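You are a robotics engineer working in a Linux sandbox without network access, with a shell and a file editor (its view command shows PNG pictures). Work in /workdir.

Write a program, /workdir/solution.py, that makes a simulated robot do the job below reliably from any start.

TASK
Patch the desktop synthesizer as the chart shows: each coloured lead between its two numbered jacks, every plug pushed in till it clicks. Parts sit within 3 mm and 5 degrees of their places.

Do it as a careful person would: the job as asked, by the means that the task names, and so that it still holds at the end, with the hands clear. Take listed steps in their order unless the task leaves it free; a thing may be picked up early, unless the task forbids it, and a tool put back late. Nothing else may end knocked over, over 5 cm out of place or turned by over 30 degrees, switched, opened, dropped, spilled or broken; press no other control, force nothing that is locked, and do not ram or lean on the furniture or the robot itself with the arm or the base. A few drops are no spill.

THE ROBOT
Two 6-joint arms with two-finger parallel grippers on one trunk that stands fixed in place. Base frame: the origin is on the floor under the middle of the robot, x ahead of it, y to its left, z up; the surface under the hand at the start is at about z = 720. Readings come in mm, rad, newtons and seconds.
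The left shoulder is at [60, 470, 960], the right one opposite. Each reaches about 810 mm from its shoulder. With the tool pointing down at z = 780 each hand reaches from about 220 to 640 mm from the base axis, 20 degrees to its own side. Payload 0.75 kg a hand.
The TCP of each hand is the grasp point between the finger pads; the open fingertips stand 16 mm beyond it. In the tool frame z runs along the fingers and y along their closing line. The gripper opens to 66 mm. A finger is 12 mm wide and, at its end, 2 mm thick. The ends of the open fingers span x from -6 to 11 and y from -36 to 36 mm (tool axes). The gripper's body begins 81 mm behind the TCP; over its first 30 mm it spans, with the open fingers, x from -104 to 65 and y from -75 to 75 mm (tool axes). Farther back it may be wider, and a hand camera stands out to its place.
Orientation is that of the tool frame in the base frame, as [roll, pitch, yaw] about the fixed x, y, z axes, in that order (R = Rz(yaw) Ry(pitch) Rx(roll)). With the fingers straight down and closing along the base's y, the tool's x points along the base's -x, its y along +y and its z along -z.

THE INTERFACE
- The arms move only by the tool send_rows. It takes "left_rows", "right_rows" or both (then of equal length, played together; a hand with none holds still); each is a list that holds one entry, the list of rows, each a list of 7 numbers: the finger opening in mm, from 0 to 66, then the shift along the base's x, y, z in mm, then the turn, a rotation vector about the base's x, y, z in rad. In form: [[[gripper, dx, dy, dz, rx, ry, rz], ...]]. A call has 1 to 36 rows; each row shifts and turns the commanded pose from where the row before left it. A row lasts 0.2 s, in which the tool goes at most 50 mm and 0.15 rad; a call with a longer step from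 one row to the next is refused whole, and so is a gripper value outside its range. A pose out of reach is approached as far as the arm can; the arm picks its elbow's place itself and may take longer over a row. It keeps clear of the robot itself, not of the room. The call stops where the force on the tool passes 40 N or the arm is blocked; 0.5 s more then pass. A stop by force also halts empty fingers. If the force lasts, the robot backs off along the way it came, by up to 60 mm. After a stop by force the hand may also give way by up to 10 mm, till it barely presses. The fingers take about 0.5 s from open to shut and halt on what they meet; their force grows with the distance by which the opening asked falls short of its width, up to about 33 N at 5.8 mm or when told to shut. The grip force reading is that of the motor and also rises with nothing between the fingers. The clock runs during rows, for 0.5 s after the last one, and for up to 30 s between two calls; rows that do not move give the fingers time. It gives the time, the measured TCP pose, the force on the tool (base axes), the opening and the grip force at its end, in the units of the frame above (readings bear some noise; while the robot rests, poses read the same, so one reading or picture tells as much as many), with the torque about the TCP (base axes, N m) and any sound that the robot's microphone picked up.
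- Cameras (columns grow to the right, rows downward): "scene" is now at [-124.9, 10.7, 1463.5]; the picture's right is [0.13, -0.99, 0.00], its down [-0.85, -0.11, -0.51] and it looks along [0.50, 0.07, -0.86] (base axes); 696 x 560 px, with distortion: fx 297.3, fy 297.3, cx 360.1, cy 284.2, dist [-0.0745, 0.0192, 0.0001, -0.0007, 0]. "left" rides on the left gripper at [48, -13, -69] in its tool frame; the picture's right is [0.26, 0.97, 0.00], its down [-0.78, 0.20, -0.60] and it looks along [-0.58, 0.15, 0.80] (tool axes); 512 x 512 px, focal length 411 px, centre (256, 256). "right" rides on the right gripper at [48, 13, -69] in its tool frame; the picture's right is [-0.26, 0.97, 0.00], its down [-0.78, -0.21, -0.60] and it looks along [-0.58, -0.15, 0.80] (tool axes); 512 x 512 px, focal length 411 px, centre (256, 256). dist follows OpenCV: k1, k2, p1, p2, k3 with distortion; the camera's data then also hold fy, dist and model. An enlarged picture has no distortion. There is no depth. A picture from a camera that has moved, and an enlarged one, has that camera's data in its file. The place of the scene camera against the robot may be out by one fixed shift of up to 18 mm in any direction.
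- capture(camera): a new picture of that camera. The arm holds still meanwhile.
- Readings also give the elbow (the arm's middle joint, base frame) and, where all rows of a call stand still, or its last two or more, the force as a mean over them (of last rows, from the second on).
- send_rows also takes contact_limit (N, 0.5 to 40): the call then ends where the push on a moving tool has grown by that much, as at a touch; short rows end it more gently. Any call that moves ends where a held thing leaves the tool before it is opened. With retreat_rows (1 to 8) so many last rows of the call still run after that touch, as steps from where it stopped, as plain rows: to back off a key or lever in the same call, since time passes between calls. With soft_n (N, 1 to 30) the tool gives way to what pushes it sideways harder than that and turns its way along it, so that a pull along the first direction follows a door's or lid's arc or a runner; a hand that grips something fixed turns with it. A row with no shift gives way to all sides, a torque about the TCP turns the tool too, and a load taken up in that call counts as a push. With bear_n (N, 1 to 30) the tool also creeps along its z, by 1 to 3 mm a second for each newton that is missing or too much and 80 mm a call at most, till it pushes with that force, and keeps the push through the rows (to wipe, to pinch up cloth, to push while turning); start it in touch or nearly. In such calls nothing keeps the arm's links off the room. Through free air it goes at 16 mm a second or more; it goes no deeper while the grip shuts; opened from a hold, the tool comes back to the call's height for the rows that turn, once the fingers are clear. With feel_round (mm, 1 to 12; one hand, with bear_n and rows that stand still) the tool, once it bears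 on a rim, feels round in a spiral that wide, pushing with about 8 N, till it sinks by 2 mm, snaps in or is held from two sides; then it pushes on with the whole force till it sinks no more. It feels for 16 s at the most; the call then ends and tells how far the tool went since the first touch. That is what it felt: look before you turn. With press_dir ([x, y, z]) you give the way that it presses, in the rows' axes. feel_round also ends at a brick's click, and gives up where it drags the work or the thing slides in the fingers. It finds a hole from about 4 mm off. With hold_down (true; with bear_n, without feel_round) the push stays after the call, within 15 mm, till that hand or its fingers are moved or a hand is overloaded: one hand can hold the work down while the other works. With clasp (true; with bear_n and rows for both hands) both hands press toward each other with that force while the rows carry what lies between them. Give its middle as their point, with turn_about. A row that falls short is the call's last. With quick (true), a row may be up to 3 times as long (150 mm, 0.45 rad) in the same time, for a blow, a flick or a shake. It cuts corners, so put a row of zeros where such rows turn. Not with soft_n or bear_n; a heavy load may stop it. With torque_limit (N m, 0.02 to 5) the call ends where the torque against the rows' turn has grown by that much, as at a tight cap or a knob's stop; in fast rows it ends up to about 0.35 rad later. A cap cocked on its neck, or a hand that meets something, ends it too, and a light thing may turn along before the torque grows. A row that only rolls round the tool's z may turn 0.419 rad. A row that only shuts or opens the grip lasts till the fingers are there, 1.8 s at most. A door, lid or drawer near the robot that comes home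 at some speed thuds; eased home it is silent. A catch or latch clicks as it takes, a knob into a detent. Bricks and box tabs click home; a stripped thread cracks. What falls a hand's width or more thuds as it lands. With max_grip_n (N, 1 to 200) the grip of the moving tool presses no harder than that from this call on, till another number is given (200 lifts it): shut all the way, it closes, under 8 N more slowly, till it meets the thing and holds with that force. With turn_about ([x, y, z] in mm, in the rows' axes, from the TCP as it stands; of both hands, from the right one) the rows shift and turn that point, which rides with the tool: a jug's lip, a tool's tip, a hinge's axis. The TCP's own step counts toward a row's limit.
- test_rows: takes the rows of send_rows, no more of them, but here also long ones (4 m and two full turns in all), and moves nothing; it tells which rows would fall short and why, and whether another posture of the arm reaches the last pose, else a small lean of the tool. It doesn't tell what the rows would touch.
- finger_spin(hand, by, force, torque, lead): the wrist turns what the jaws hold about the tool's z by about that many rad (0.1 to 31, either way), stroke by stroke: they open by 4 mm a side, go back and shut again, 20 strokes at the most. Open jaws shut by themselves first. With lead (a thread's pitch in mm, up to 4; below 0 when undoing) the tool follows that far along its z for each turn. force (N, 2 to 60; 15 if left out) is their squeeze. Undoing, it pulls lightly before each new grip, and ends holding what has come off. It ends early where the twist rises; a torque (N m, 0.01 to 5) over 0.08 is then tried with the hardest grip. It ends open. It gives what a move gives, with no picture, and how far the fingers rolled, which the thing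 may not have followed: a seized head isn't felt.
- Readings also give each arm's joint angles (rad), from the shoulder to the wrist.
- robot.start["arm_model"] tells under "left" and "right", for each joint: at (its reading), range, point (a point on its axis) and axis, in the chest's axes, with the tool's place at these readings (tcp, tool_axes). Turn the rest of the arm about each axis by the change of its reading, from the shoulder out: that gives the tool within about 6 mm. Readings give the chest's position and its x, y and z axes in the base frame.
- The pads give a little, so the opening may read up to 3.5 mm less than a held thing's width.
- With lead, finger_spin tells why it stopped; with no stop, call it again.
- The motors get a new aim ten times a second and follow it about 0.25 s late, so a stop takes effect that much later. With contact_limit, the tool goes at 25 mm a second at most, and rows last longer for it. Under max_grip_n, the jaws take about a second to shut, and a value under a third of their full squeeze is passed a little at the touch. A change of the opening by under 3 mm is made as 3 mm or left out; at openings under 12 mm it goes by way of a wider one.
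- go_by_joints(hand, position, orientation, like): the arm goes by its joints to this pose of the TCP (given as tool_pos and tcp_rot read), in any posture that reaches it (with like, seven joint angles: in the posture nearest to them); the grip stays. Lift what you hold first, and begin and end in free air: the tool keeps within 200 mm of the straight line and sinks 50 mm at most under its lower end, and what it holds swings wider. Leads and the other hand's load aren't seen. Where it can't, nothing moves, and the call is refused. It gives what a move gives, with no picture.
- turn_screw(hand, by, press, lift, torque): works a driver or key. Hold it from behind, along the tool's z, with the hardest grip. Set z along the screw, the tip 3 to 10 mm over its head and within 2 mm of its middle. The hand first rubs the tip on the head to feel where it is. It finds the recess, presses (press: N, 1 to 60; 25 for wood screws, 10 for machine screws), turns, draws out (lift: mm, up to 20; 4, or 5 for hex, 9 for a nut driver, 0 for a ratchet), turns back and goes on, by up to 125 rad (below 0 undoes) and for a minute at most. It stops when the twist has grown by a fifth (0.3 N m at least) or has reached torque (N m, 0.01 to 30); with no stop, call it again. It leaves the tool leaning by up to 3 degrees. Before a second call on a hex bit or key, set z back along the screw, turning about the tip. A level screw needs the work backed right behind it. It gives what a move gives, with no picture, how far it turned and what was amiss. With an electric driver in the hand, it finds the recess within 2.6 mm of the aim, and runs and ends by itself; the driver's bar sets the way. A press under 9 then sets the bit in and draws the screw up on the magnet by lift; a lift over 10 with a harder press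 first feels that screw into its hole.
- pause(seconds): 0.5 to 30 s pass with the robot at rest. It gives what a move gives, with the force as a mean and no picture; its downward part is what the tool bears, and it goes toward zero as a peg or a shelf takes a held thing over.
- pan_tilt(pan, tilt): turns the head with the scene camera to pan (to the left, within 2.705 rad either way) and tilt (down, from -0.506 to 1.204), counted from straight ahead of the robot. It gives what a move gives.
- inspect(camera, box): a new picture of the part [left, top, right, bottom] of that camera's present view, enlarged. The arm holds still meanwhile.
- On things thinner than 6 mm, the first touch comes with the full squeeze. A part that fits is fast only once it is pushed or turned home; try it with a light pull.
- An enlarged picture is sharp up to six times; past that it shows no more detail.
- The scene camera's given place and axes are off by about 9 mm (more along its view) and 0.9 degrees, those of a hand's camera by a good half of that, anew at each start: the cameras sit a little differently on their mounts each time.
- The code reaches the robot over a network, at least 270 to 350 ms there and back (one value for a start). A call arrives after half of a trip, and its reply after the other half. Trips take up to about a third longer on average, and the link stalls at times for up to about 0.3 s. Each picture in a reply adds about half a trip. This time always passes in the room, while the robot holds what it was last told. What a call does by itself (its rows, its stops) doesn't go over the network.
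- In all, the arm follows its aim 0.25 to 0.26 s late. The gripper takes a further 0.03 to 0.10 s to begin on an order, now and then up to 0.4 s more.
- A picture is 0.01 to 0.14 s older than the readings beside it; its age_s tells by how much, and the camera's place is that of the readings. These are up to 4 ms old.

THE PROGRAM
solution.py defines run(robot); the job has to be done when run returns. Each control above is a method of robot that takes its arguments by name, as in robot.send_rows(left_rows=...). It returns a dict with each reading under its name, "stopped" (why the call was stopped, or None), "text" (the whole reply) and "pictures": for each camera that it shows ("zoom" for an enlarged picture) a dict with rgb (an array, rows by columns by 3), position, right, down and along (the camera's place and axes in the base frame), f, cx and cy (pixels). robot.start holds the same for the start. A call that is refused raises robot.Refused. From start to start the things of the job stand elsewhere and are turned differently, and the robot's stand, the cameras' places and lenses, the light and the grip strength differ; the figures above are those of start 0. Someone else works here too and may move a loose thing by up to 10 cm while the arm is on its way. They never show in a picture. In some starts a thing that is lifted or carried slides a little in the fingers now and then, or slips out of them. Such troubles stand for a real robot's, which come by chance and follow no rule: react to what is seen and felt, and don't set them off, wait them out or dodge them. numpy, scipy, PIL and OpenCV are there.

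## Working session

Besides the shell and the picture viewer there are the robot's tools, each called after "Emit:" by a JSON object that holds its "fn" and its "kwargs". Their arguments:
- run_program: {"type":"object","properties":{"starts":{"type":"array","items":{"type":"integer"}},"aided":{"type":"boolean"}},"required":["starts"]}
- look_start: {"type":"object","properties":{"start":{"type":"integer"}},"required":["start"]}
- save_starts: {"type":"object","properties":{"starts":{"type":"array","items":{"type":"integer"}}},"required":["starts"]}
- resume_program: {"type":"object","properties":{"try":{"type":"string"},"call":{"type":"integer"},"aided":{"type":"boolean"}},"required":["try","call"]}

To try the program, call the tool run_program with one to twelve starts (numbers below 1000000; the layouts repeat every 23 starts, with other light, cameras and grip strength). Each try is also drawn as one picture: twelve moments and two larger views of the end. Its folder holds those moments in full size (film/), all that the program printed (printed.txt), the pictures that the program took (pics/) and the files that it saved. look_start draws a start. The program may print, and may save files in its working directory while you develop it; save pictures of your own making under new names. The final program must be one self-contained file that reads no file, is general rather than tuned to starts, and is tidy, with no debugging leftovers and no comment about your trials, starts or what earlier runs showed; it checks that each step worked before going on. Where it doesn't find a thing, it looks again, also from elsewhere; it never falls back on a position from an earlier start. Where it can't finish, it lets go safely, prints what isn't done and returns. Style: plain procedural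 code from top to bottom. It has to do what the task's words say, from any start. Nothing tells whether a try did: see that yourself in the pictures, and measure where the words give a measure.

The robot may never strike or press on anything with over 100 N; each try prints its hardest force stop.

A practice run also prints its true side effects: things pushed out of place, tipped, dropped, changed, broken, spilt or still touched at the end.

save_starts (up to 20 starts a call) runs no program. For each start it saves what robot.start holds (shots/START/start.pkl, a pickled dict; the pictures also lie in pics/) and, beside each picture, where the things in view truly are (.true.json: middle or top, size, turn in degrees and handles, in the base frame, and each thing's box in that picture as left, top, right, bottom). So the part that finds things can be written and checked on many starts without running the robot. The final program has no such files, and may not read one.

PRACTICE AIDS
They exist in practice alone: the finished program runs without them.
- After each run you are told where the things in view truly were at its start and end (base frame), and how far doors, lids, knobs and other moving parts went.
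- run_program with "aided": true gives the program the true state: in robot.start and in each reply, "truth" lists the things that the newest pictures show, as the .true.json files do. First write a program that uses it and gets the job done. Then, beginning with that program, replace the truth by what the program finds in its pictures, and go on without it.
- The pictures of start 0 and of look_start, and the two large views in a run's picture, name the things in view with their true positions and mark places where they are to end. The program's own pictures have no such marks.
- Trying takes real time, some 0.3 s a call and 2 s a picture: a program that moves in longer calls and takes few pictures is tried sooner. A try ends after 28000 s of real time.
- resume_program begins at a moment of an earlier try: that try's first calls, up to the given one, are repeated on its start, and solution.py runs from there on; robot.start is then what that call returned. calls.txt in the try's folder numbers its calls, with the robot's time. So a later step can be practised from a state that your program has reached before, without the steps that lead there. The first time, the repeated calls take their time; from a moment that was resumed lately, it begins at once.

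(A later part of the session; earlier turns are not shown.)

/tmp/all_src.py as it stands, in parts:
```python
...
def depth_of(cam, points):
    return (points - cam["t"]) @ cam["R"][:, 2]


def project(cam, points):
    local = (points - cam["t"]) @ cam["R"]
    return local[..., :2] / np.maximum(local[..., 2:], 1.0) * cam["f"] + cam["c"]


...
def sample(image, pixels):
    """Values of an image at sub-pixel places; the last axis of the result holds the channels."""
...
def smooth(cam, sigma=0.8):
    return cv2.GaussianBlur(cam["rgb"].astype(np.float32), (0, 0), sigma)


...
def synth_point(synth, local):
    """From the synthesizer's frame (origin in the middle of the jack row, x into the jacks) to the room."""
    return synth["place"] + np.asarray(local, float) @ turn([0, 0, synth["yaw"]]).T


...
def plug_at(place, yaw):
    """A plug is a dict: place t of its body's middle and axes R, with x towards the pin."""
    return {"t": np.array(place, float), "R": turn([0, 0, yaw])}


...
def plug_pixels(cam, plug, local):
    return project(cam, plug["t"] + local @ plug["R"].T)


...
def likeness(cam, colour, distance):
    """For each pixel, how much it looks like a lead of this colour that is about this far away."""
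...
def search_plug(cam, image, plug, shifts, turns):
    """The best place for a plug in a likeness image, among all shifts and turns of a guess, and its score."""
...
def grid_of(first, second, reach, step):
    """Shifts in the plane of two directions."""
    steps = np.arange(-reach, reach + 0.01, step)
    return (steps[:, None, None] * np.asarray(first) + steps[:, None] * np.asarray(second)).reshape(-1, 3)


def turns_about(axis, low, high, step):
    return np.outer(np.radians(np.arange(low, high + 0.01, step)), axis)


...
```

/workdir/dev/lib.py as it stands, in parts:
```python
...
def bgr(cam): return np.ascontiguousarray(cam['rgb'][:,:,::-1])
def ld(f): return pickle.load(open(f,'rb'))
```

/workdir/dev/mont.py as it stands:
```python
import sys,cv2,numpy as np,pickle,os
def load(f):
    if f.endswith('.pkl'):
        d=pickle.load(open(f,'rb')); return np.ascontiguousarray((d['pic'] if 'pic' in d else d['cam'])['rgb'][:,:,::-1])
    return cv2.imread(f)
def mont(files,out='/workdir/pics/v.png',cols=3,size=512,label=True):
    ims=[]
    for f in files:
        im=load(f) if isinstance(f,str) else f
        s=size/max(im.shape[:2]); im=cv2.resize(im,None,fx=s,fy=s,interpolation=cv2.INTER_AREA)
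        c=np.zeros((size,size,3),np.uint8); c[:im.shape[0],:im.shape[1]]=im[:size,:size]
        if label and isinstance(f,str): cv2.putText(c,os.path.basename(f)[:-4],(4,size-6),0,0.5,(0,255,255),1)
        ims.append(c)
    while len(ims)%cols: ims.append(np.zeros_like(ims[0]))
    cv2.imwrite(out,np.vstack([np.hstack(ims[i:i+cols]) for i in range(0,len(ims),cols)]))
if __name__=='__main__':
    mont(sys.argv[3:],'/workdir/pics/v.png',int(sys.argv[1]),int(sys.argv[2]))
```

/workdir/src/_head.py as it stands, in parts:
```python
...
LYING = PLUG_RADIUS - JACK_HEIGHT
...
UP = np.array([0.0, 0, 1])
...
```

```bash
cd /workdir && cat src/f_hands.py src/g_job.py
```

```text
# ---------------------------------------------------------------- where the hand can work

def in_synth(synth, points):
    return (points - synth["place"]) @ turn([0, 0, synth["yaw"]])


def jack_plug(synth, jack):
    """The pose of a plug that is home in a jack."""
    return plug_at(synth_point(synth, JACKS[jack] - [PLUG_SHOULDER, 0, 0]), synth["yaw"])


def gap_of(synth, plug):
    """How far a plug in a jack is short of home."""
    return -in_synth(synth, plug["t"])[0] - PLUG_SHOULDER


def elbow_at(arm, synth, place, axes):
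    """The elbow's bend at a pose; 0 if elbow or wrist have no room to spare or the hand meets the synthesizer."""
    corners = in_synth(synth, place + HAND_CORNERS @ axes.T)
    if ((corners > CASE[0] - 1) & (corners < CASE[1] + 1)).all(1).any():
        return 0
    q = joints_for(arm, place, axes)
    return q[2] if q is not None and q[2] > 0.62 and abs(q[4]) > 0.2 and (np.abs(q[[3, 5]]) < 2.9).all() else 0


def grips_for(arm, synth, plug, ways=BOARD_GRIPS, facing=1):
    """The tool poses in which the arm can take a plug, facing the way of its pin or against it."""
    found = []
    for pitch, roll, behind, deep in ways:
        axes = tool_axes(yaw_of(plug) + np.pi * (facing < 0), np.radians(pitch), np.radians(roll * arm["side"]))
        drop = max(-(axes @ corner)[2] for corner in [(6.35, 7, 16), (6.35, -7, 16)]) - deep
        place = plug["t"] - behind * plug["R"][:, 0] - axes @ [2.0, 0, (drop + 2 * axes[2, 0]) / -axes[2, 2]]
        if elbow_at(arm, synth, place, axes):
            found.append((place, axes))
    return found


def in_hand(plug, place, axes):
    return {"t": axes.T @ (plug["t"] - place), "R": axes.T @ plug["R"]}


def tool_for(held, goal, roll=0.0):
    """The tool pose that brings a held plug to a level pose, rolled about the plug's axis."""
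    along = held["R"][:, 0]
    up = unit(along * along[2] - UP)
    axes = goal["R"] @ turn([roll, 0, 0]) @ np.array([along, np.cross(up, along), up])
    return goal["t"] - axes @ held["t"], axes


def plugging_poses(arm, synth, held, jack, filled):
    """The (strain, tool pose) in which the arm can push the held plug home, the easiest first."""
    side, found = arm["side"], []
    for roll in [0, -9, 9, -17] + ([] if jack - side in filled else [-27]):
        place, axes = tool_for(held, jack_plug(synth, jack), np.radians(roll * side))
        elbow = elbow_at(arm, synth, place, axes)
        if elbow and joints_for(arm, place + 22 * heading(synth["yaw"]), axes) is not None:
            found.append((abs(roll) / 100 + 1.5 * max(0.95 - elbow, 0), (place, axes)))
    return sorted(found, key=lambda entry: entry[0])


# ---------------------------------------------------------------- handling a plug

def glide(arm, pose, offsets):
    """Approach a pose through offsets in short steps, making up for the arm's lag; returns whether it got there."""
    for k, offset in enumerate(offsets[1:]):
        place, axes = tool_pose(arm)
        lag = np.r_[pose[0] + offsets[k] - place, turn_to(pose[1], axes) * (k == 0)] * (0.9 if k < 2 else 0.55)
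        lag = np.clip(lag, -np.repeat([12, 0.1], 3), np.repeat([12, 0.1], 3))
        if send(arm, [(np.r_[offset - offsets[k], 0, 0, 0] + lag) / 2] * 2)["stopped"]:
            return False
    return np.linalg.norm(pose[0] + offsets[-1] - tool_pose(arm)[0]) < 5


def raised(pose, by):
    return pose[0] + by * UP, pose[1]


def drawn_back(pose, by):
    return pose[0] - by * pose[1][:, 2], pose[1]


def let_go(arm):
    set_opening(arm, 21)
    move(arm, [drawn_back(tool_pose(arm), 35)], speed=12)


def see_plug(arm, synth, colour, plug, reach):
    """Measure a plug with the hand's camera, within reach mm of where it is expected; None if it isn't there."""
    cam = hand_camera(arm)
    sight_synth(arm, synth, cam)
    cam = in_room(cam, *tool_pose(arm))
    image = likeness(cam, colour, depth_of(cam, plug["t"]))
    found, score = search_plug(cam, image, plug, grid_of([1, 0, 0], [0, 1, 0], reach, reach / 14),
                               turns_about(UP, -2 * reach, 2 * reach, reach / 4))
    fitted, share = best_fit(cam, [found, plug] if reach < 10 else [found], np.array([3, 3, 1.5, 0.06, 0.06, 0.1]), (1.5, 0.8, 0.5))
    return fitted if share > 0.45 and score > 0.3 else found if score > 0.55 else None


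def see_held(arm, colour, held):
    """Measure how the plug sits in the shut fingers; None if they hold anything else."""
    if not 8.5 < arm["width"] < 12.3:
        return None
    middle = project(dict(arm["mount"], **arm["lens"]), held["t"] - 3 * held["R"][:, 0])
    cam = hand_camera(arm, np.clip(np.r_[middle - 105, middle + 105], 0, 511))
    along = held["R"][:, 0]
    found, score = search_plug(cam, likeness(cam, colour, depth_of(cam, held["t"])), held,
                               grid_of(along, 0.55 * np.cross(along, [0, 1, 0]), 9, 0.75), turns_about([0, 1, 0], -24, 24, 4))
    fitted, share = best_fit(cam, [held, found], np.array([1, 0.5, 1, 0.01, 0.04, 0.01]), (1.5, 0.8, 0.4, 0.25))
    return fitted if share > 0.4 else None


def take_plug(arm, synth, colour, plug, ways, facing, choice):
    """Close the fingers on a plug; returns its pose in the hand, or None with the hand open and clear."""
    def grip_of(plug):
        grips = grips_for(arm, synth, plug, ways, facing)
        return grips[choice % len(grips)] if grips else None

    grip = grip_of(plug)
    for height, opening, reach in ((62, 44, 13), (20, 24, 5)):
        view = grip and drawn_back(grip, height)
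        if not (view and move(arm, [raised(view, 70), view] if height > 50 else [view], opening, speed=height * 0.55)):
            return None
        plug = see_plug(arm, synth, colour, plug, reach)
        if plug is None:
            return None
        grip = grip_of(plug) or grip
    if glide(arm, grip, np.outer([20, 13, 7.5, 4, 1.5, 0], -grip[1][:, 2])):
        held = in_hand(plug, *tool_pose(arm))
        set_opening(arm, 0)
        along = held["R"][:, 0]
        held = see_held(arm, colour, {"t": held["t"] * [1, 0, 1], "R": turn(np.cross(along, unit(along * [1, 0, 1]))) @ held["R"]})
        if held is not None:
            return held
    let_go(arm)
    return None


def carry(arm, synth, pose):
    """Lift the plug over the leads and take it to a pose, by a way that keeps off the synthesizer."""
    lifted = raised(tool_pose(arm), 50)
    way = [lifted]
    behind = in_synth(synth, lifted[0])[0] + 45
    if behind > 0:
        way.append((lifted[0] - behind * heading(synth["yaw"]), lifted[1]))
    return move(arm, way + [pose], speed=15)


def put_down(arm, synth, held, spot):
    """Lay the held plug on the board and let go."""
    pose = raised(tool_for(held, spot), 1)
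    if move(arm, [raised(pose, 60), raised(pose, 16)], speed=15):
        glide(arm, pose, np.outer([16, 9, 4, 1.5, 0], UP))
    let_go(arm)


def pin_at(arm, synth, held, jack):
    """Where the held plug's tip is against the mouth of a jack: depth, left, up."""
    place, axes = tool_pose(arm)
    return in_synth(synth, place + axes @ (held["t"] + PLUG_TIP * held["R"][:, 0])) - JACKS[jack]


def pin_jacobian(arm, synth, held):
    """How the held plug's tip shifts and turns, in the synthesizer's axes, with each joint."""
    _, axes, jacobian = true_chain(arm, arm["q"])
    tip, frame = axes @ (held["t"] + PLUG_TIP * held["R"][:, 0]), turn([0, 0, -synth["yaw"]])
    return np.vstack([frame @ (jacobian[:3] + np.cross(jacobian[3:].T, tip).T), frame @ jacobian[3:]])


def joint_steps(jacobian, twist, moving):
    """The turns of the moving joints that come nearest to a twist of the tip; a roll about the pin matters little."""
    weights = np.array([1, 1, 0.5, 0.5, 40, 40])
    return np.linalg.lstsq(weights[:, None] * jacobian * moving, weights * twist, rcond=1e-6)[0]


def push_pin(arm, synth, held, jack, aim):
    """Slide the pin into its jack and push till it clicks; returns 'home', 'missed' or 'stuck'.

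    Where the pin stalls, each joint's aim leads by just the bend that more force along the jack gives it, so that
    the plug is pushed straight. The friction of a stretched arm would use up the force that the robot allows, so
    there shoulder and elbow stand still once the pin is in, and the other joints push. The robot takes a long lead
    for a blocked arm, so the last of the force is given in the way that doesn't bend the soft first joint.
    """
    pin, clicks, moving = pin_at(arm, synth, held, jack), arm["clicks"], np.ones(6)
    depth, stride, force, inside, lead = pin[0], 0.0, 0.0, False, np.zeros(6)
    for _ in range(32):
        short, depth = stride - (pin[0] - depth), pin[0]
        jacobian, change, way = pin_jacobian(arm, synth, held), np.zeros(6), np.array([1.0, 0, 0])
        if not inside and depth > 2.8:
            aim, inside = pin, True
            moving[1:3] = arm["q"][2] > 1.65
            change = JOINT_FRICTION * (np.sign(joint_steps(jacobian, np.eye(6)[0], moving).round(6)) - arm["drift"])
        more = max(np.clip(3 * short / max(stride, 1), -2, 3), -force) if depth > -0.8 else 0.0
        force, stride = force + more, 2.2 if depth < 7 else 1.0
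        if force > (29 if inside else 12 if depth > 1 else 7) or depth > 17.5:
            break
        if np.linalg.norm(arm["slack"][:3]) > 72:
            way -= unit(jacobian[:3, 0]) * unit(jacobian[:3, 0])[0]
        bend = way @ jacobian[:3] * more / 1000 / JOINT_STIFFNESS
        along = tool_pose(arm)[1] @ held["R"][:, 0] @ turn([0, 0, synth["yaw"]])
        twist = np.r_[stride - short * (depth > -0.8), 0.5 * (aim - pin)[1:] * [not inside, moving[1] or not inside],
                      np.clip(0.5 * np.cross(along, [1, 0, 0]), -0.03, 0.03)]
        lead += bend
        if not bend_joints(arm, change + bend + joint_steps(jacobian, twist, moving)):
            lead[:] = 0
            break
        pin = pin_at(arm, synth, held, jack)
        if arm["clicks"] > clicks:
            break
    bend_joints(arm, -lead)
    return "home" if arm["clicks"] > clicks and pin[0] > 8 else "stuck" if inside else "missed"


def plug_in(arm, job, colour, held, jack):
    """Take the held plug to its jack and push it home; returns 'home', 'stuck', 'lost' or 'held'."""
    side = arm["side"]
    for attempt, (inward, upward) in enumerate([(0.2, 0.4), (0.2, 0.4), (0.2, 1.5), (1.3, 0.4), (-0.9, 0.4), (0.2, -0.7)]):
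        synth = job["synth"]
        ahead, poses = heading(synth["yaw"]), plugging_poses(arm, synth, held, jack, job["home"])
        if not poses:
            return "held"
        choice = attempt // 3 % len(poses)
        pose = poses[choice][1]
        look = raised((pose[0] - 4 * ahead, pose[1]), 68)
        if attempt == 0:
            carry(arm, synth, look)
        else:
            move(arm, [(pose[0] - 38 * ahead + 12 * UP, pose[1]), look], speed=15)
        held = see_held(arm, colour, held)
        if held is None:
            return "lost"
        if sight_synth(arm, synth, hand_camera(arm)) < 2 and survey(job) and job["synth"] is not synth:
            continue
        poses = plugging_poses(arm, synth, held, jack, job["home"]) or poses
        aim = np.array([0, -inward * side, upward])
        pose = poses[min(choice, len(poses) - 1)][1]
        way = [(24, 12), (18, 8), (13, 4.5), (9, 2.2), (6, 0.8), (3.5, 0.2), (1, 0)]
        offsets = [turn([0, 0, synth["yaw"]]) @ (aim + [PLUG_SHOULDER - PLUG_TIP - back, 0, up]) for back, up in way]
        if move(arm, [(pose[0] + offsets[0], pose[1])], speed=15) and glide(arm, pose, offsets):
            outcome = push_pin(arm, synth, held, jack, aim)
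            if outcome != "missed":
                return outcome
    return "held"
# ---------------------------------------------------------------- the job

def find_job(robot):
    """Find the synthesizer and read the chart, from several turns of the head if need be; None if that fails."""
    for pan, tilt, box in [(0, 0.9, [150, 200, 550, 360]), (0, 0.85, [90, 170, 610, 420]), (0.15, 0.95, [90, 120, 610, 420]),
                           (-0.15, 0.95, [90, 120, 610, 420])]:
        robot.pan_tilt(pan=float(pan), tilt=tilt)
        head = camera_of(robot.capture(camera="scene")["pictures"]["scene"])
        synth = find_synth(scene_camera(robot, box))
        if synth is None:
            continue
        head = nudged(head, synth["levelling"])
        cam = scene_camera(robot, box_around(head, synth, (150, -260, 100), (190, 260, 290)))
        chart = read_chart(nudged(cam, synth["levelling"]), synth)
        if chart is not None:
            return {"robot": robot, "head": head, "synth": synth, "board": synth, "chart": chart, "home": set(), "tries": {}}
    return None


def survey(job):
    """A new picture of the board; follows the synthesizer if it has moved. Returns whether that was seen."""
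    synth = job["synth"]
    cam = nudged(scene_camera(job["robot"], box_around(job["head"], job["board"], *BOARD)), synth["levelling"])
    job["cam"], job["images"] = cam, {}
    found = find_synth(cam, synth)
    if found is not None and np.abs(synth_point(found, JACKS) - synth_point(synth, JACKS)).max() > 1.2:
        job["synth"] = found
    return found is not None


def image_of(job, colour):
    if colour not in job["images"]:
        job["images"][colour] = likeness(job["cam"], colour, depth_of(job["cam"], job["synth"]["place"]))
    return job["images"][colour]


def lead_state(job, colour):
    """What the newest survey shows of a lead: its empty jacks, its loose plugs, and its plugs that aren't home."""
    cam, synth, image = job["cam"], job["synth"], image_of(job, colour)
    seen = {jack: plug_in_jack(cam, image, synth, jack) for jack, wanted in job["chart"].items() if wanted == colour}
    empty = [jack for jack, plug in seen.items() if plug is None]
    loose = plugs_on_board(cam, image, synth, job["board"]) if empty else []
    for plug in filter(None, seen.values()):
        behind = on_level(cam, project(cam, plug["t"]), synth["place"][2] + LYING)
        loose = [other for other in loose if np.linalg.norm(other["t"] - behind) > 14]
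    for jack, plug in seen.items():
        if plug is None and len(loose) >= len(empty) or plug is not None and gap_of(synth, plug) > 3:
            job["home"].discard(jack)
    empty = [jack for jack in empty if jack not in job["home"]]
    return empty, loose[:len(empty)], {jack: plug for jack, plug in seen.items() if plug and jack not in job["home"]}


def pairing_cost(synth, plug, jack, loose, empty):
    """Low where taking this plug to this jack first neither drags, crosses nor covers the lead's other plug."""
    goal = jack_plug(synth, jack)["t"]
    cost = 0.1 * np.linalg.norm(plug["t"] - goal)
    for other in loose:
        if other is not plug:
            cost += max(np.linalg.norm(other["t"] - goal) - 150, 0)
            cost += 100 * ((plug["t"][1] > other["t"][1]) != (jack == min(empty)))
            cost += 80 * (abs(in_synth(synth, other["t"])[1] - JACKS[jack, 1]) < 25)
    return cost


def best_arm(job, arms, plug, jack):
    """The arm that can both take this plug and push it into this jack most easily, or None."""
    synth, able = job["synth"], []
    for arm in arms:
        grips = grips_for(arm, synth, plug)
        poses = plugging_poses(arm, synth, in_hand(plug, *grips[0]), jack, job["home"]) if grips else []
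        if poses:
            across = -arm["side"] * (plug["t"][1] + 2 * jack_plug(synth, jack)["t"][1]) / 3000
            able.append((poses[0][0] + across + 0.4 * job["tries"].get((jack, arm["hand"]), 0), arm))
    return min(able, key=lambda entry: entry[0])[1] if able else None


def free_spots(job, colour, near):
    """Places on the board where a plug can be laid clear of the other leads, the nearest to a point first."""
    synth, grid = job["synth"], board_grid(job["board"])
    others = np.max([image_of(job, name) for name in set(job["chart"].values()) - {colour}], 0)
    clutter = cv2.blur(sample(others, project(job["cam"], grid))[..., 0], (19, 31))[25:-20:5, 15:-15:5]
    grid = grid[25:-20:5, 15:-15:5]
    cost = 1500 * clutter + 0.3 * np.linalg.norm(grid - near, axis=2) + 1e6 * (in_synth(synth, grid)[..., 0] > -70)
    return [plug_at(grid.reshape(-1, 3)[k], synth["yaw"]) for k in np.argsort(cost, None)[:400] if cost.flat[k] < 1e6]


def pass_over(job, arms, colour, plug, jack):
    """Move a plug that no arm can take straight to its jack to a place from where one can."""
    synth = job["synth"]
    spots = free_spots(job, colour, (plug["t"] + jack_plug(synth, jack)["t"]) / 2)
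    for facing in (1, -1):
        for arm in arms:
            grips = grips_for(arm, synth, plug, facing=facing)
            for spot in spots if grips else []:
                spot = dict(spot, R=turn([0, 0, yaw_of(plug) * 0.5 * (facing < 0)]) @ spot["R"])
                if elbow_at(arm, synth, *tool_for(in_hand(plug, *grips[0]), spot)) and best_arm(job, arms, spot, jack):
                    held = take_plug(arm, synth, colour, plug, BOARD_GRIPS, facing, job["tries"][jack] // 3)
                    if held is not None:
                        carry(arm, synth, raised(tool_for(held, spot), 60))
                        put_down(arm, synth, held, spot)
                    park(arm)
                    return


def fit_one(job, arms, colour, plug, jack, in_jack):
    """One try at getting a plug home, from the board or from where it sticks in its jack."""
    arm = best_arm(job, arms, plug, jack)
    job["tries"][jack] = job["tries"].get(jack, 0) + 1
    if arm is None:
        if not in_jack:
            pass_over(job, arms, colour, plug, jack)
        return
    tries = job["tries"][jack, arm["hand"]] = job["tries"].get((jack, arm["hand"]), 0) + 1
    if tries == 3:
        calibrate(arm, job["synth"])
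    held = take_plug(arm, job["synth"], colour, plug, JACK_GRIPS if in_jack else BOARD_GRIPS, 1, (tries - 1) // 2)
    if held is not None:
        if in_jack:
            outcome = push_pin(arm, job["synth"], held, jack, np.zeros(3))
        else:
            outcome = plug_in(arm, job, colour, held, jack)
        if outcome in ("held", "lost") and arm["width"] > 3:
            put_down(arm, job["synth"], held, free_spots(job, colour, plug["t"])[0])
        else:
            let_go(arm)
        if outcome in ("home", "stuck"):
            seen = see_plug(arm, job["synth"], colour, jack_plug(job["synth"], jack), 8)
            if outcome == "home" or in_jack and seen is not None and gap_of(job["synth"], seen) < 0.8:
                job["home"].add(jack)
    park(arm)


def work_on_lead(job, arms, colour):
    """Do the next thing that a lead needs; returns whether there was anything that could be done."""
    empty, loose, short = lead_state(job, colour)
    tasks = [(-1, plug, jack) for jack, plug in short.items()]
    tasks += [(pairing_cost(job["synth"], plug, jack, loose, empty), plug, jack) for plug in loose for jack in empty]
    tasks = [task for task in tasks if job["tries"].get(task[2], 0) < 7]
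    if tasks:
        _, plug, jack = min(tasks, key=lambda task: task[0] + 60 * max(job["tries"].get(task[2], 0) - 1, 0))
        fit_one(job, arms, colour, plug, jack, jack in short)
    return bool(tasks)


def patch(job, arms):
    """Patch the leads from the middle of the board outwards, until a survey shows nothing more to do."""
    survey(job)
    offsets = {colour: abs(sum(in_synth(job["synth"], plug["t"])[1] for plug in lead_state(job, colour)[1]))
               for colour in set(job["chart"].values())}
    order = sorted(offsets, key=offsets.get)
    while any(work_on_lead(job, arms, colour) for colour in order):
        survey(job)


def run(robot):
    arms = [make_arm(robot, hand) for hand in ("left", "right")]
    for arm in arms:
        park(arm)
    job = find_job(robot)
    if job is None:
        print("Not done: the synthesizer or its chart was not found.")
        return
    able = [arm for arm in arms if calibrate(arm, job["synth"]) or calibrate(arm, job["synth"])]
    try:
        patch(job, able)
    except robot.Refused as refusal:
        print("The robot refused a move:", refusal)
        for arm in arms:
            let_go(arm)
            park(arm)
    for jack in sorted(set(job["chart"]) - job["home"]):
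        print(f"Not done: the {job['chart'][jack]} plug is not home in jack {jack + 1}.")
    if len(job["home"]) == len(job["chart"]):
        print("All leads are patched and every plug has clicked home.")
```

```bash
cd /workdir && cat dev/trace.py dev/tune.py dev/sum.py dev/show.py dev/lib.py dev/k11.py dev/k9.py dev/mk.sh dev/hard.py; ls runs | tail -30; ls shots | head -40
```

```text
import pickle,time as _time
np.set_printoptions(precision=1,suppress=True,linewidth=200)
_T0=_time.time(); _L={'n':0,'log':[],'cam':None,'calls':0,'dump':True}
_out=open('trace.txt','w',buffering=1)
def _p(*a): print(*a,file=_out)
def _bare(a): return {k:v for k,v in a.items() if k not in('robot','images')}
def _dump(tag,**kw):
    _L['n']+=1
    if _L['dump']: pickle.dump(kw,open('%03d_%s.pkl'%(_L['n'],tag),'wb'))
    return '#%d'%_L['n']
def _wrap(name,after,before=None):
    f=globals()[name]
    def g(*a,**k):
        if before: before(*a,**k)
        r=f(*a,**k); after(r,*a,**k); return r
    globals()[name]=g
def _clear(*a,**k): _L['log']=[]
def _lg(): return ' '.join(_L['log'])
def _pl(s,p): return None if p is None else '%s y%d p%d'%(in_synth(s,p['t']),round(np.degrees(yaw_of(p)-s['yaw'])),round(np.degrees(np.arcsin(p['R'][2,0]))))
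_wrap('search_plug',lambda r,*a: _L['log'].append('s%.2f'%r[1]))
_wrap('fit_plug',lambda r,*a: _L['log'].append('f%.2f'%r[1]))
_wrap('hand_camera',lambda r,*a: _L.update(cam=r))
_wrap('fit_mount',lambda r,s: _p('  mount',r[0]['t'],'%.2f'%r[1]))
def _ss(r,arm,synth,cam,gate=14):
    d=np.linalg.norm(tool_pose(arm)[0]-_L['pose']); _L['log'].append('n%d d%.1f'%(r,d))
    if gate>14: _p('  view',r,'d%.1f'%d,_dump('cal',cam=cam,arm=_bare(arm),synth=synth))
    elif arm['opening']==0: _p('  look n%d d%.1f'%(r,d),_dump('look',cam=cam,arm=_bare(arm),synth=synth))
_wrap('sight_synth',_ss,lambda arm,*a: _L.update(pose=tool_pose(arm)[0]))
_wrap('calibrate',lambda r,arm,s: _p('calibrate',arm['hand'],r,[round(float(np.abs(view_misses(arm,v,arm['errors'])).mean()),2) for v in arm['views']],arm['errors'][10:13]))
_wrap('see_plug',lambda r,arm,s,c,p,reach: _p('  see',reach,_pl(s,r),_lg(),_dump('see%d_%s'%(reach,c),cam=_L['cam'],arm=_bare(arm),synth=s,colour=c,plug=p,reach=reach,result=r)),_clear)
_wrap('see_held',lambda r,arm,c,h: _p('  held w%.1f'%arm['width'],h['t'],'->',r and (r['t'],round(np.degrees(np.arcsin(r['R'][2,0])))),_lg(),_dump('held_'+c,cam=_L['cam'],arm=_bare(arm),colour=c,held=h,result=r)),_clear)
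def _sp(r,arm,s,h,j,*a):
    _L['slide']=None; _p('  slide 1',r,' | '.join(_L['steps']),'end',pin_at(arm,s,h,j)); _dump('push',log=_L['plog'],arm=_bare(arm),synth=s,held=h,jack=j,result=r,tune=dict(globals().get('TUNE',{})))
def _sb(arm,s,h,j,*a): _L.update(slide=(s,h,j),plog=[dict(q=arm['q'],aim=commanded_pose(arm),F=arm['force'],drift=arm['drift'])],steps=['elbow %.2f %s w%.1f'%(arm['q'][2],pin_at(arm,s,h,j),arm['width'])])
_wrap('push_pin',_sp,_sb)
def _send(r,arm,*a,**k):
    if _L.get('slide'):
        import sys; fr=sys._getframe(3).f_locals
        _L['plog'].append(dict(q=arm['q'],aim=commanded_pose(arm),F=arm['force'],force=fr.get('force'),drift=arm['drift']))
        _L['steps'].append('%.1f %.1f %.1f f%d F%d'%(*pin_at(arm,*_L['slide']),fr.get('force',-1),np.linalg.norm(arm['force']))+(' '+str(r['heard']) if r.get('heard') else ''))
    elif r.get('heard'): _p('  HEARD',r['heard'])
    if r['stopped']: _p('  STOPPED',r['stopped'][:100])
_wrap('send',_send)
_wrap('move',lambda r,arm,*a,**k: r or _p('  MOVE FAILED',a[0][-1][0]))
_wrap('glide',lambda r,arm,pose,offs: r or _p('  GLIDE FAILED',pose[0]+offs[-1]-tool_pose(arm)[0]))
_wrap('survey',lambda r,job: _p('survey',r,job['synth']['place'],'%.2f'%np.degrees(job['synth']['yaw']),'t%d'%(_time.time()-_T0),'call',_L['calls'],_dump('survey',job=_bare(job))))
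def _ls(r,job,c):
    if r[0] or r[2]: _p(' lead',c,'empty',[j+1 for j in r[0]],[_pl(job['synth'],p)+' %.2f'%p['score'] for p in r[1]],{j+1:_pl(job['synth'],p) for j,p in r[2].items()})
_wrap('lead_state',_ls)
_wrap('fit_one',lambda r,job,arms,c,p,j,ij: 0,lambda job,arms,c,p,j,ij: _p('== %s %d in_jack %s'%(c,j+1,ij),_pl(job['synth'],p)))
_wrap('take_plug',lambda *a: 0,lambda arm,*a: _p('  arm',arm['hand'],a[4:]))
_wrap('put_down',lambda r,arm,s,h,spot: _p('  PUT DOWN',_pl(s,spot)))
_wrap('find_job',lambda r,robot: _p('job',r and (r['synth'],r['chart'])))
_run=run
def run(robot):
    for name in ('send_rows','capture','inspect','pan_tilt'):
        def wrap(f):
            def g(**k):
                r=f(**k); _L['calls']+=1; return r
            return g
        setattr(robot,name,wrap(getattr(robot,name)))
    _run(robot)


def push_pin(arm, synth, held, jack, aim):
    """Slide the pin into its jack and push till it clicks; returns 'home', 'missed' or 'stuck'.

    Where the pin stalls, each joint's aim leads by just the bend that more force along the jack gives it, so that
    the plug is pushed straight. The friction of a stretched arm would use up the force that the robot allows, so
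    there shoulder and elbow stand still once the pin is in, and the other joints push. The robot takes a long lead
    for a blocked arm, so the last of the force is given in the way that doesn't bend the soft first joint.
    """
    pin, clicks, moving = pin_at(arm, synth, held, jack), arm["clicks"], np.ones(6)
    depth, stride, force, inside, lead = pin[0], 0.0, 0.0, False, np.zeros(6)
    old = np.zeros(2)
    for k in range(32):
        short, depth = stride - (pin[0] - depth), pin[0]
        jacobian, change, way = pin_jacobian(arm, synth, held), np.zeros(6), np.array([1.0, -arm["side"] * TUNE["side"], 0])
        if not inside and depth > 2.8:
            aim, inside = pin, True
            moving[1:3] = arm["q"][2] > 1.65
            change = JOINT_FRICTION * (np.sign(joint_steps(jacobian, np.eye(6)[0], moving).round(6)) - arm["drift"])
        more = max(np.clip(3 * short / max(stride, 1), -2, 3), -force) if depth > -0.8 else 0.0
        force, stride = force + more, (2.2 if not inside else TUNE["stride"]) if depth < 7 else 1.0
        if force > (29 if inside else 12 if depth > 1 else 7) or depth > 17.5:
            break
        if np.linalg.norm(arm["slack"][:3]) > 72:
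            way -= unit(jacobian[:3, 0]) * (unit(jacobian[:3, 0]) @ way)
        bend = way @ jacobian[:3] * more / 1000 / JOINT_STIFFNESS
        along = tool_pose(arm)[1] @ held["R"][:, 0] @ turn([0, 0, synth["yaw"]])
        twist = np.r_[stride - short * (depth > -0.8), 0.5 * (aim - pin)[1:] * [not inside, moving[1] or not inside],
                      np.clip(0.5 * np.cross(along, [1, -arm["side"] * TUNE["yaw"], TUNE["pitch"]]), -0.03, 0.03)]
        if inside:
            twist[2] += TUNE["rise"] * more; aim = aim + [0, 0, TUNE["rise"] * more]
            if TUNE["dither"] and force > 4:
                new = np.array([np.cos(2.1 * k), np.sin(2.1 * k)]); twist[2] += 0.5 * (new[0] - old[0]); bend = bend + jacobian[1] * 2 * (new[1] - old[1]) / 1000 / JOINT_STIFFNESS; old = new
        lead += bend
        if not bend_joints(arm, change + bend + joint_steps(jacobian, twist, moving)):
            lead[:] = 0
            break
        pin = pin_at(arm, synth, held, jack)
        if arm["clicks"] > clicks:
            break
    bend_joints(arm, -lead)
    return "home" if arm["clicks"] > clicks and pin[0] > 8 else "stuck" if inside else "missed"



TUNE={}; _rng=np.random.default_rng()
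_tf=tool_for
def tool_for(held,goal,roll=0.0):
    if goal.get('jack') and TUNE:
        R=goal['R']@turn([0,-TUNE['pitch'],-TUNE['s']*TUNE['yaw']]); goal=dict(t=goal['t']+13.1*(goal['R']-R)[:,0]*[0,2,2],R=R)
    return _tf(held,goal,roll)
_jp=jack_plug
def jack_plug(s,j): return dict(_jp(s,j),jack=True)
_tp=take_plug
def take_plug(arm,*a):
    u=_rng.uniform
    TUNE.update(s=arm['side'],side=u(-.25,.25),rise=u(-.05,.15),yaw=u(-.025,.025),pitch=u(-.035,.035),dither=float(u()<.5),stride=u(1.1,2.2))
    return _tp(arm,*a)
import sys,re
for f in sys.argv[1:]:
    print('#####',f); line=''
    for l in open(f+'/trace.txt'):
        l=l.rstrip()
        if l.startswith('=='): print(line); line=re.sub(r'in_jack (False|True)',lambda m:'J' if m.group(1)=='True' else 'B',l[3:]).split('[')[0]
        elif l.startswith('  arm'): line+=l.split()[1][0].upper()+' '
        elif l.startswith('  slide'):
            w=l.split(); steps=l.split('|'); Fs=[int(x) for x in re.findall(r'F(\d+)',l)] or [0]
            line+='<%s e%s n%d f%d F%d %s> '%(w[2],w[4],len(steps)-1,max([int(x) for x in re.findall(r' f(\d+)',l)] or [0]),max(Fs),re.sub(r'\s+',' ',l.split('end')[-1].strip()))
        elif 'None' in l and (l.startswith('  see') or l.startswith('  held')): line+='['+re.sub(r'\s+',' ',l.strip())[:8]+' NONE '+l.split()[-1]+'] '
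        elif any(k in l for k in ('STOPPED','FAILED','PUT DOWN','HEARD')): line+=l.strip()[:12]+' '
        elif l.startswith('calibrate'): line+='CAL '+l.split()[2]+' '
        elif l.startswith('survey'): last=l
    print(line); print(last)
exec(open('/workdir/dev/lib.py').read())
# usage: show.py cols size run:n ...
ims=[]
for a in sys.argv[3:]:
    r,n=a.split(':')[:2]; f=glob.glob('runs/%s/%03d_*.pkl'%(r.replace('_','_start'),int(n)))[0]; d=ld(f)
    if 'job' in d:
        j=d['job']; im=bgr(j['cam']); y=float(a.split(':')[2]) if a.count(':')>1 else 0
        c=project(j['cam'],synth_point(j['synth'],[-70,y,-15])).astype(int); im=im[max(c[1]-170,0):c[1]+170,max(c[0]-170,0):c[0]+170].copy()
    else:
        cam=d['cam']; im=bgr(cam)
        if d.get('result') is not None:
            if 'held' not in d: cam=in_room(cam,*tool_pose(d['arm']))
            draw(im,plug_outline(cam,d['result'])[1],(0,255,0),14)
    im=cv2.resize(im,(512,512)); cv2.putText(im,os.path.basename(f)[:-4],(4,504),0,0.7,(0,255,255),2); ims.append(im)
mont(ims,cols=int(sys.argv[1]),size=int(sys.argv[2]))
import glob,pickle,os,sys
os.environ['OMP_NUM_THREADS']='1'
_src=open('/workdir/src/_head.py').read()+''.join(open(f).read()+'\n\n' for f in sorted(glob.glob('/workdir/src/[a-y]_*.py')))
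open('/tmp/all_src.py','w').write(_src)
exec(compile(_src,'/tmp/all_src.py','exec'))
np.set_printoptions(precision=2,suppress=True,linewidth=200)
sys.path.insert(0,'/workdir/dev')
from mont import mont
def draw(im,p,col=(0,255,0),r=10):
    for q in np.asarray(p).reshape(-1,2):
        if np.all(np.abs(q)<5000): cv2.circle(im,(int(round(q[0]*16)),int(round(q[1]*16))),r,col,-1,cv2.LINE_AA,4)
def bgr(cam): return np.ascontiguousarray(cam['rgb'][:,:,::-1])
def ld(f): return pickle.load(open(f,'rb'))
exec(open('/workdir/dev/lib.py').read())
rows=[]
for f in sorted(sum([glob.glob('runs/%s_*/*_push.pkl'%a) for a in sys.argv[1:]],[])):
    d=ld(f); arm=d['arm']; S=[]
    for l in d['log'][:-1]:
        arm['q']=l['q']; a=tool_pose(arm)[1]@d['held']['R'][:,0]@turn([0,0,d['synth']['yaw']])
        S.append(np.r_[pin_at(arm,d['synth'],d['held'],d['jack']),np.degrees(a[1:]),l.get('force') or 0,l['q'][2]])
    S=np.array(S)
    if S[0,0]>2 or S[:,0].max()<7.5: continue
    s=arm['side']; e=S[np.argmax(S[:,0]>2.8)]; m=S[np.argmax(S[:,0]>7.5)]; z=S[-1]
    rows.append((m[5],'%-14s %s%-2d e%.2f  entry y%4.1f z%4.1f yaw%4.1f pit%4.1f | 7.5: f%4.1f y%4.1f z%4.1f yaw%4.1f pit%4.1f | end d%4.1f f%4.1f y%4.1f z%4.1f yaw%4.1f pit%4.1f'%(f[5:-13],arm['hand'][0],d['jack']+1,e[6],e[1]*s,e[2],e[3]*s,e[4],m[5],m[1]*s,m[2],m[3]*s,m[4],z[0],z[5],z[1]*s,z[2],z[3]*s,z[4])))
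for r in sorted(rows): print(r[1])
exec(open('/workdir/dev/lib.py').read())
f5=lambda v,f='%5.1f':' '.join(f%x for x in v)
for a in sys.argv[1:]:
    r,n=a.split(':'); d=ld(sorted(glob.glob('runs/%s/*_push.pkl'%r.replace('_','_start')))[int(n)]); arm=d['arm']; q0=d['log'][0]['q']; a0=None
    print(a,arm['hand'],d['jack']+1,q0)
    for l in d['log']:
        arm['q']=l['q']; qa=joints_for(arm,*l['aim'],model=chain); a0=qa if a0 is None else a0
        print(f5(pin_at(arm,d['synth'],d['held'],d['jack'])),'| q',f5((l['q']-q0)*1000,'%4.0f'),'| lead',f5((qa-l['q'])*1000,'%4.0f'),'| F',f5(l['F'],'%4.0f'),'f%.0f'%(l.get('force') or 0))
#!/bin/bash
cd /workdir; (cat src/_head.py; for f in src/[a-z]_*.py; do cat $f; echo; echo; done; for f in "$@"; do cat dev/$f.py; done) > solution.py; python3 -m py_compile solution.py; rm -rf __pycache__


_fj=find_job
def find_job(robot):
    job=_fj(robot); job['chart']={j:c for j,c in job['chart'].items() if c in ('green','red')}; return job
_fo=fit_one
def fit_one(job,arms,c,p,j,ij):
    _fo(job,arms,c,p,j,ij)
    if job['tries'][j]>=3: job['tries'][j]=7
023_start107
023_start108
023_start109
023_start110
023_start111
023_start112
024_start101
025_start101
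025_start102
026_start101
027_start101
028_start1
028_start101
028_start102
028_start13
028_start14
028_start20
029_start1
029_start101
029_start13
029_start20
030_start207
030_start208
030_start209
030_start214
030_start216
030_start220
030_start221
030_start223
030_start227
0
1
10
11
12
13
14
15
16
17
18
19
2
20
21
22
23
24
25
3
4
5
6
7
8
9
```

```bash
cd /workdir && cat > dev/w1.py <<'E'
exec(open('/workdir/dev/lib.py').read())
ims=[]
for s in (207,208,209,216,220,221,223,227):
    f=sorted(glob.glob('runs/030_start%d/*_survey.pkl'%s))[0]; j=ld(f)['job']; cam=j['cam']; sy=j['synth']
    hsv=cv2.cvtColor(smooth(cam)/255,cv2.COLOR_RGB2HSV); line='%d '%s
    for c,y in dict(red=152,orange=32,yellow=392,green=-88,blue=272,purple=-328,white=-208).items():
        p,sc=search_plug(cam,likeness(cam,c,depth_of(cam,sy['place'])),plug_at(synth_point(sy,[-71,y,LYING]),sy['yaw']),grid_of([1,0,0],[0,1,0],6,1.5),turns_about(UP,-9,9,3))
        v=sample(hsv,plug_pixels(cam,p,np.array([[x,yy,0] for x in (-8,-4,0,4,8) for yy in(-3,0,3)])))
        h=(v[:,0]+30)%360-30
        line+='| %s %.2f h%.0f s%.2f v%.2f '%(c[:3],sc,np.median(h),np.median(v[:,1]),np.median(v[:,2]))
    b=sample(hsv,project(cam,synth_point(sy,[[-40,0,-30]])))[0]
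    print(line,'| board',b)
    c=project(cam,synth_point(sy,[-70,0,-15])).astype(int); im=bgr(cam)[max(c[1]-200,0):c[1]+200,c[0]-200:c[0]+200]; ims.append(cv2.resize(im,(400,400)))
mont(ims,cols=4,size=400)
E
python3 dev/w1.py; ls runs/030_start214 runs/030_start214/pics; cat runs/030_start214/trace.txt; grep -n green runs/030_start223/trace.txt | head -5
```

```text
207 | red 1.00 h3 s0.68 v0.75 | ora 1.00 h26 s0.73 v0.92 | yel 1.00 h48 s0.77 v0.80 | gre 1.00 h133 s0.51 v0.62 | blu 1.00 h219 s0.68 v0.71 | pur 1.00 h267 s0.48 v0.62 | whi 0.87 h85 s0.03 v0.96  | board [203.17   0.14   0.46]
208 | red 1.00 h4 s0.74 v0.72 | ora 0.99 h24 s0.77 v0.88 | yel 1.00 h43 s0.81 v0.81 | gre 0.97 h124 s0.48 v0.53 | blu 1.00 h220 s0.63 v0.58 | pur 0.97 h280 s0.47 v0.46 | whi 0.92 h32 s0.12 v0.89  | board [342.5    0.02   0.4 ]
209 | red 1.00 h3 s0.68 v0.83 | ora 1.00 h26 s0.71 v0.97 | yel 1.00 h47 s0.75 v0.91 | gre 0.99 h129 s0.48 v0.62 | blu 1.00 h219 s0.64 v0.73 | pur 0.97 h272 s0.49 v0.60 | whi 0.85 h49 s0.08 v0.87  | board [199.77   0.09   0.47]
216 | red 1.00 h3 s0.70 v0.73 | ora 1.00 h24 s0.74 v0.89 | yel 1.00 h46 s0.77 v0.86 | gre 1.00 h130 s0.50 v0.56 | blu 1.00 h220 s0.66 v0.66 | pur 1.00 h272 s0.50 v0.58 | whi 0.97 h39 s0.08 v0.78  | board [210.96   0.09   0.42]
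220 | red 1.00 h1 s0.62 v0.71 | ora 1.00 h24 s0.72 v0.80 | yel 1.00 h46 s0.68 v0.82 | gre 0.97 h136 s0.47 v0.45 | blu 1.00 h222 s0.64 v0.71 | pur 0.99 h265 s0.51 v0.63 | whi 0.73 h240 s0.01 v0.88  | board [219.54   0.18   0.42]
221 | red 1.00 h0 s0.64 v0.64 | ora 1.00 h24 s0.68 v0.80 | yel 1.00 h48 s0.72 v0.71 | gre 1.00 h138 s0.47 v0.53 | blu 1.00 h222 s0.69 v0.63 | pur 1.00 h264 s0.52 v0.58 | whi 0.84 h209 s0.03 v0.86  | board [215.45   0.21   0.41]
223 | red 1.00 h3 s0.71 v0.69 | ora 1.00 h24 s0.74 v0.84 | yel 1.00 h45 s0.78 v0.78 | gre 0.99 h126 s0.48 v0.51 | blu 1.00 h220 s0.64 v0.59 | pur 0.99 h276 s0.49 v0.54 | whi 0.91 h39 s0.11 v0.80  | board [186.21   0.05   0.39]
227 | red 1.00 h3 s0.69 v0.74 | ora 1.00 h24 s0.73 v0.90 | yel 1.00 h45 s0.75 v0.82 | gre 0.98 h127 s0.46 v0.56 | blu 1.00 h221 s0.62 v0.64 | pur 0.96 h274 s0.48 v0.53 | whi 0.87 h36 s0.09 v0.89  | board [207.42   0.08   0.41]
runs/030_start214:
calls.txt
film
film.png
pics
printed.txt
solution.py
trace.txt

runs/030_start214/pics:
000_left.json
000_left.png
000_right.json
000_right.png
000_scene.json
000_scene.png
005_scene.json
005_scene.png
006_zoom.json
006_zoom.png
007_zoom.json
007_zoom.png
008_zoom.json
008_zoom.png
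009_zoom.json
009_zoom.png
011_scene.json
011_scene.png
012_zoom.json
012_zoom.png
013_zoom.json
013_zoom.png
014_zoom.json
014_zoom.png
015_zoom.json
015_zoom.png
016_zoom.json
016_zoom.png
017_zoom.json
017_zoom.png
018_zoom.json
018_zoom.png
019_zoom.json
019_zoom.png
022_scene.json
022_scene.png
023_zoom.json
023_zoom.png
024_zoom.json
024_zoom.png
025_zoom.json
025_zoom.png
026_zoom.json
026_zoom.png
027_zoom.json
027_zoom.png
028_zoom.json
028_zoom.png
029_zoom.json
029_zoom.png
030_zoom.json
030_zoom.png
033_scene.json
033_scene.png
034_zoom.json
034_zoom.png
035_zoom.json
035_zoom.png
036_zoom.json
036_zoom.png
037_zoom.json
037_zoom.png
038_zoom.json
038_zoom.png
039_zoom.json
039_zoom.png
040_zoom.json
040_zoom.png
041_zoom.json
041_zoom.png
job None
1:job ({'place': array([485.9, -57.2, 767.4]), 'yaw': np.float64(0.004834362535640389), 'levelling': array([ 0.,  0.,  0., -0., -0.,  0.])}, {0: 'yellow', 1: 'yellow', 2: 'red', 4: 'blue', 5: 'red', 6: 'green', 8: 'blue', 9: 'orange', 10: 'purple', 11: 'green', 12: 'orange', 13: 'white', 14: 'purple', 15: 'white'})
23: lead green empty [7, 12] ['[-71. -88. -24.] y0 p0 0.99', '[ -71. -152.  -24.] y-3 p0 0.98'] {}
25: lead green empty [7, 12] ['[-71. -88. -24.] y0 p0 0.99', '[ -71. -152.  -24.] y-3 p0 0.98'] {}
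26:== green 7 in_jack False [-71. -88. -24.] y0 p0
31: lead green empty [7, 12] ['[-71. -88. -24.] y0 p0 0.99', '[ -70.5 -151.9  -24. ] y0 p0 0.97'] {}
```

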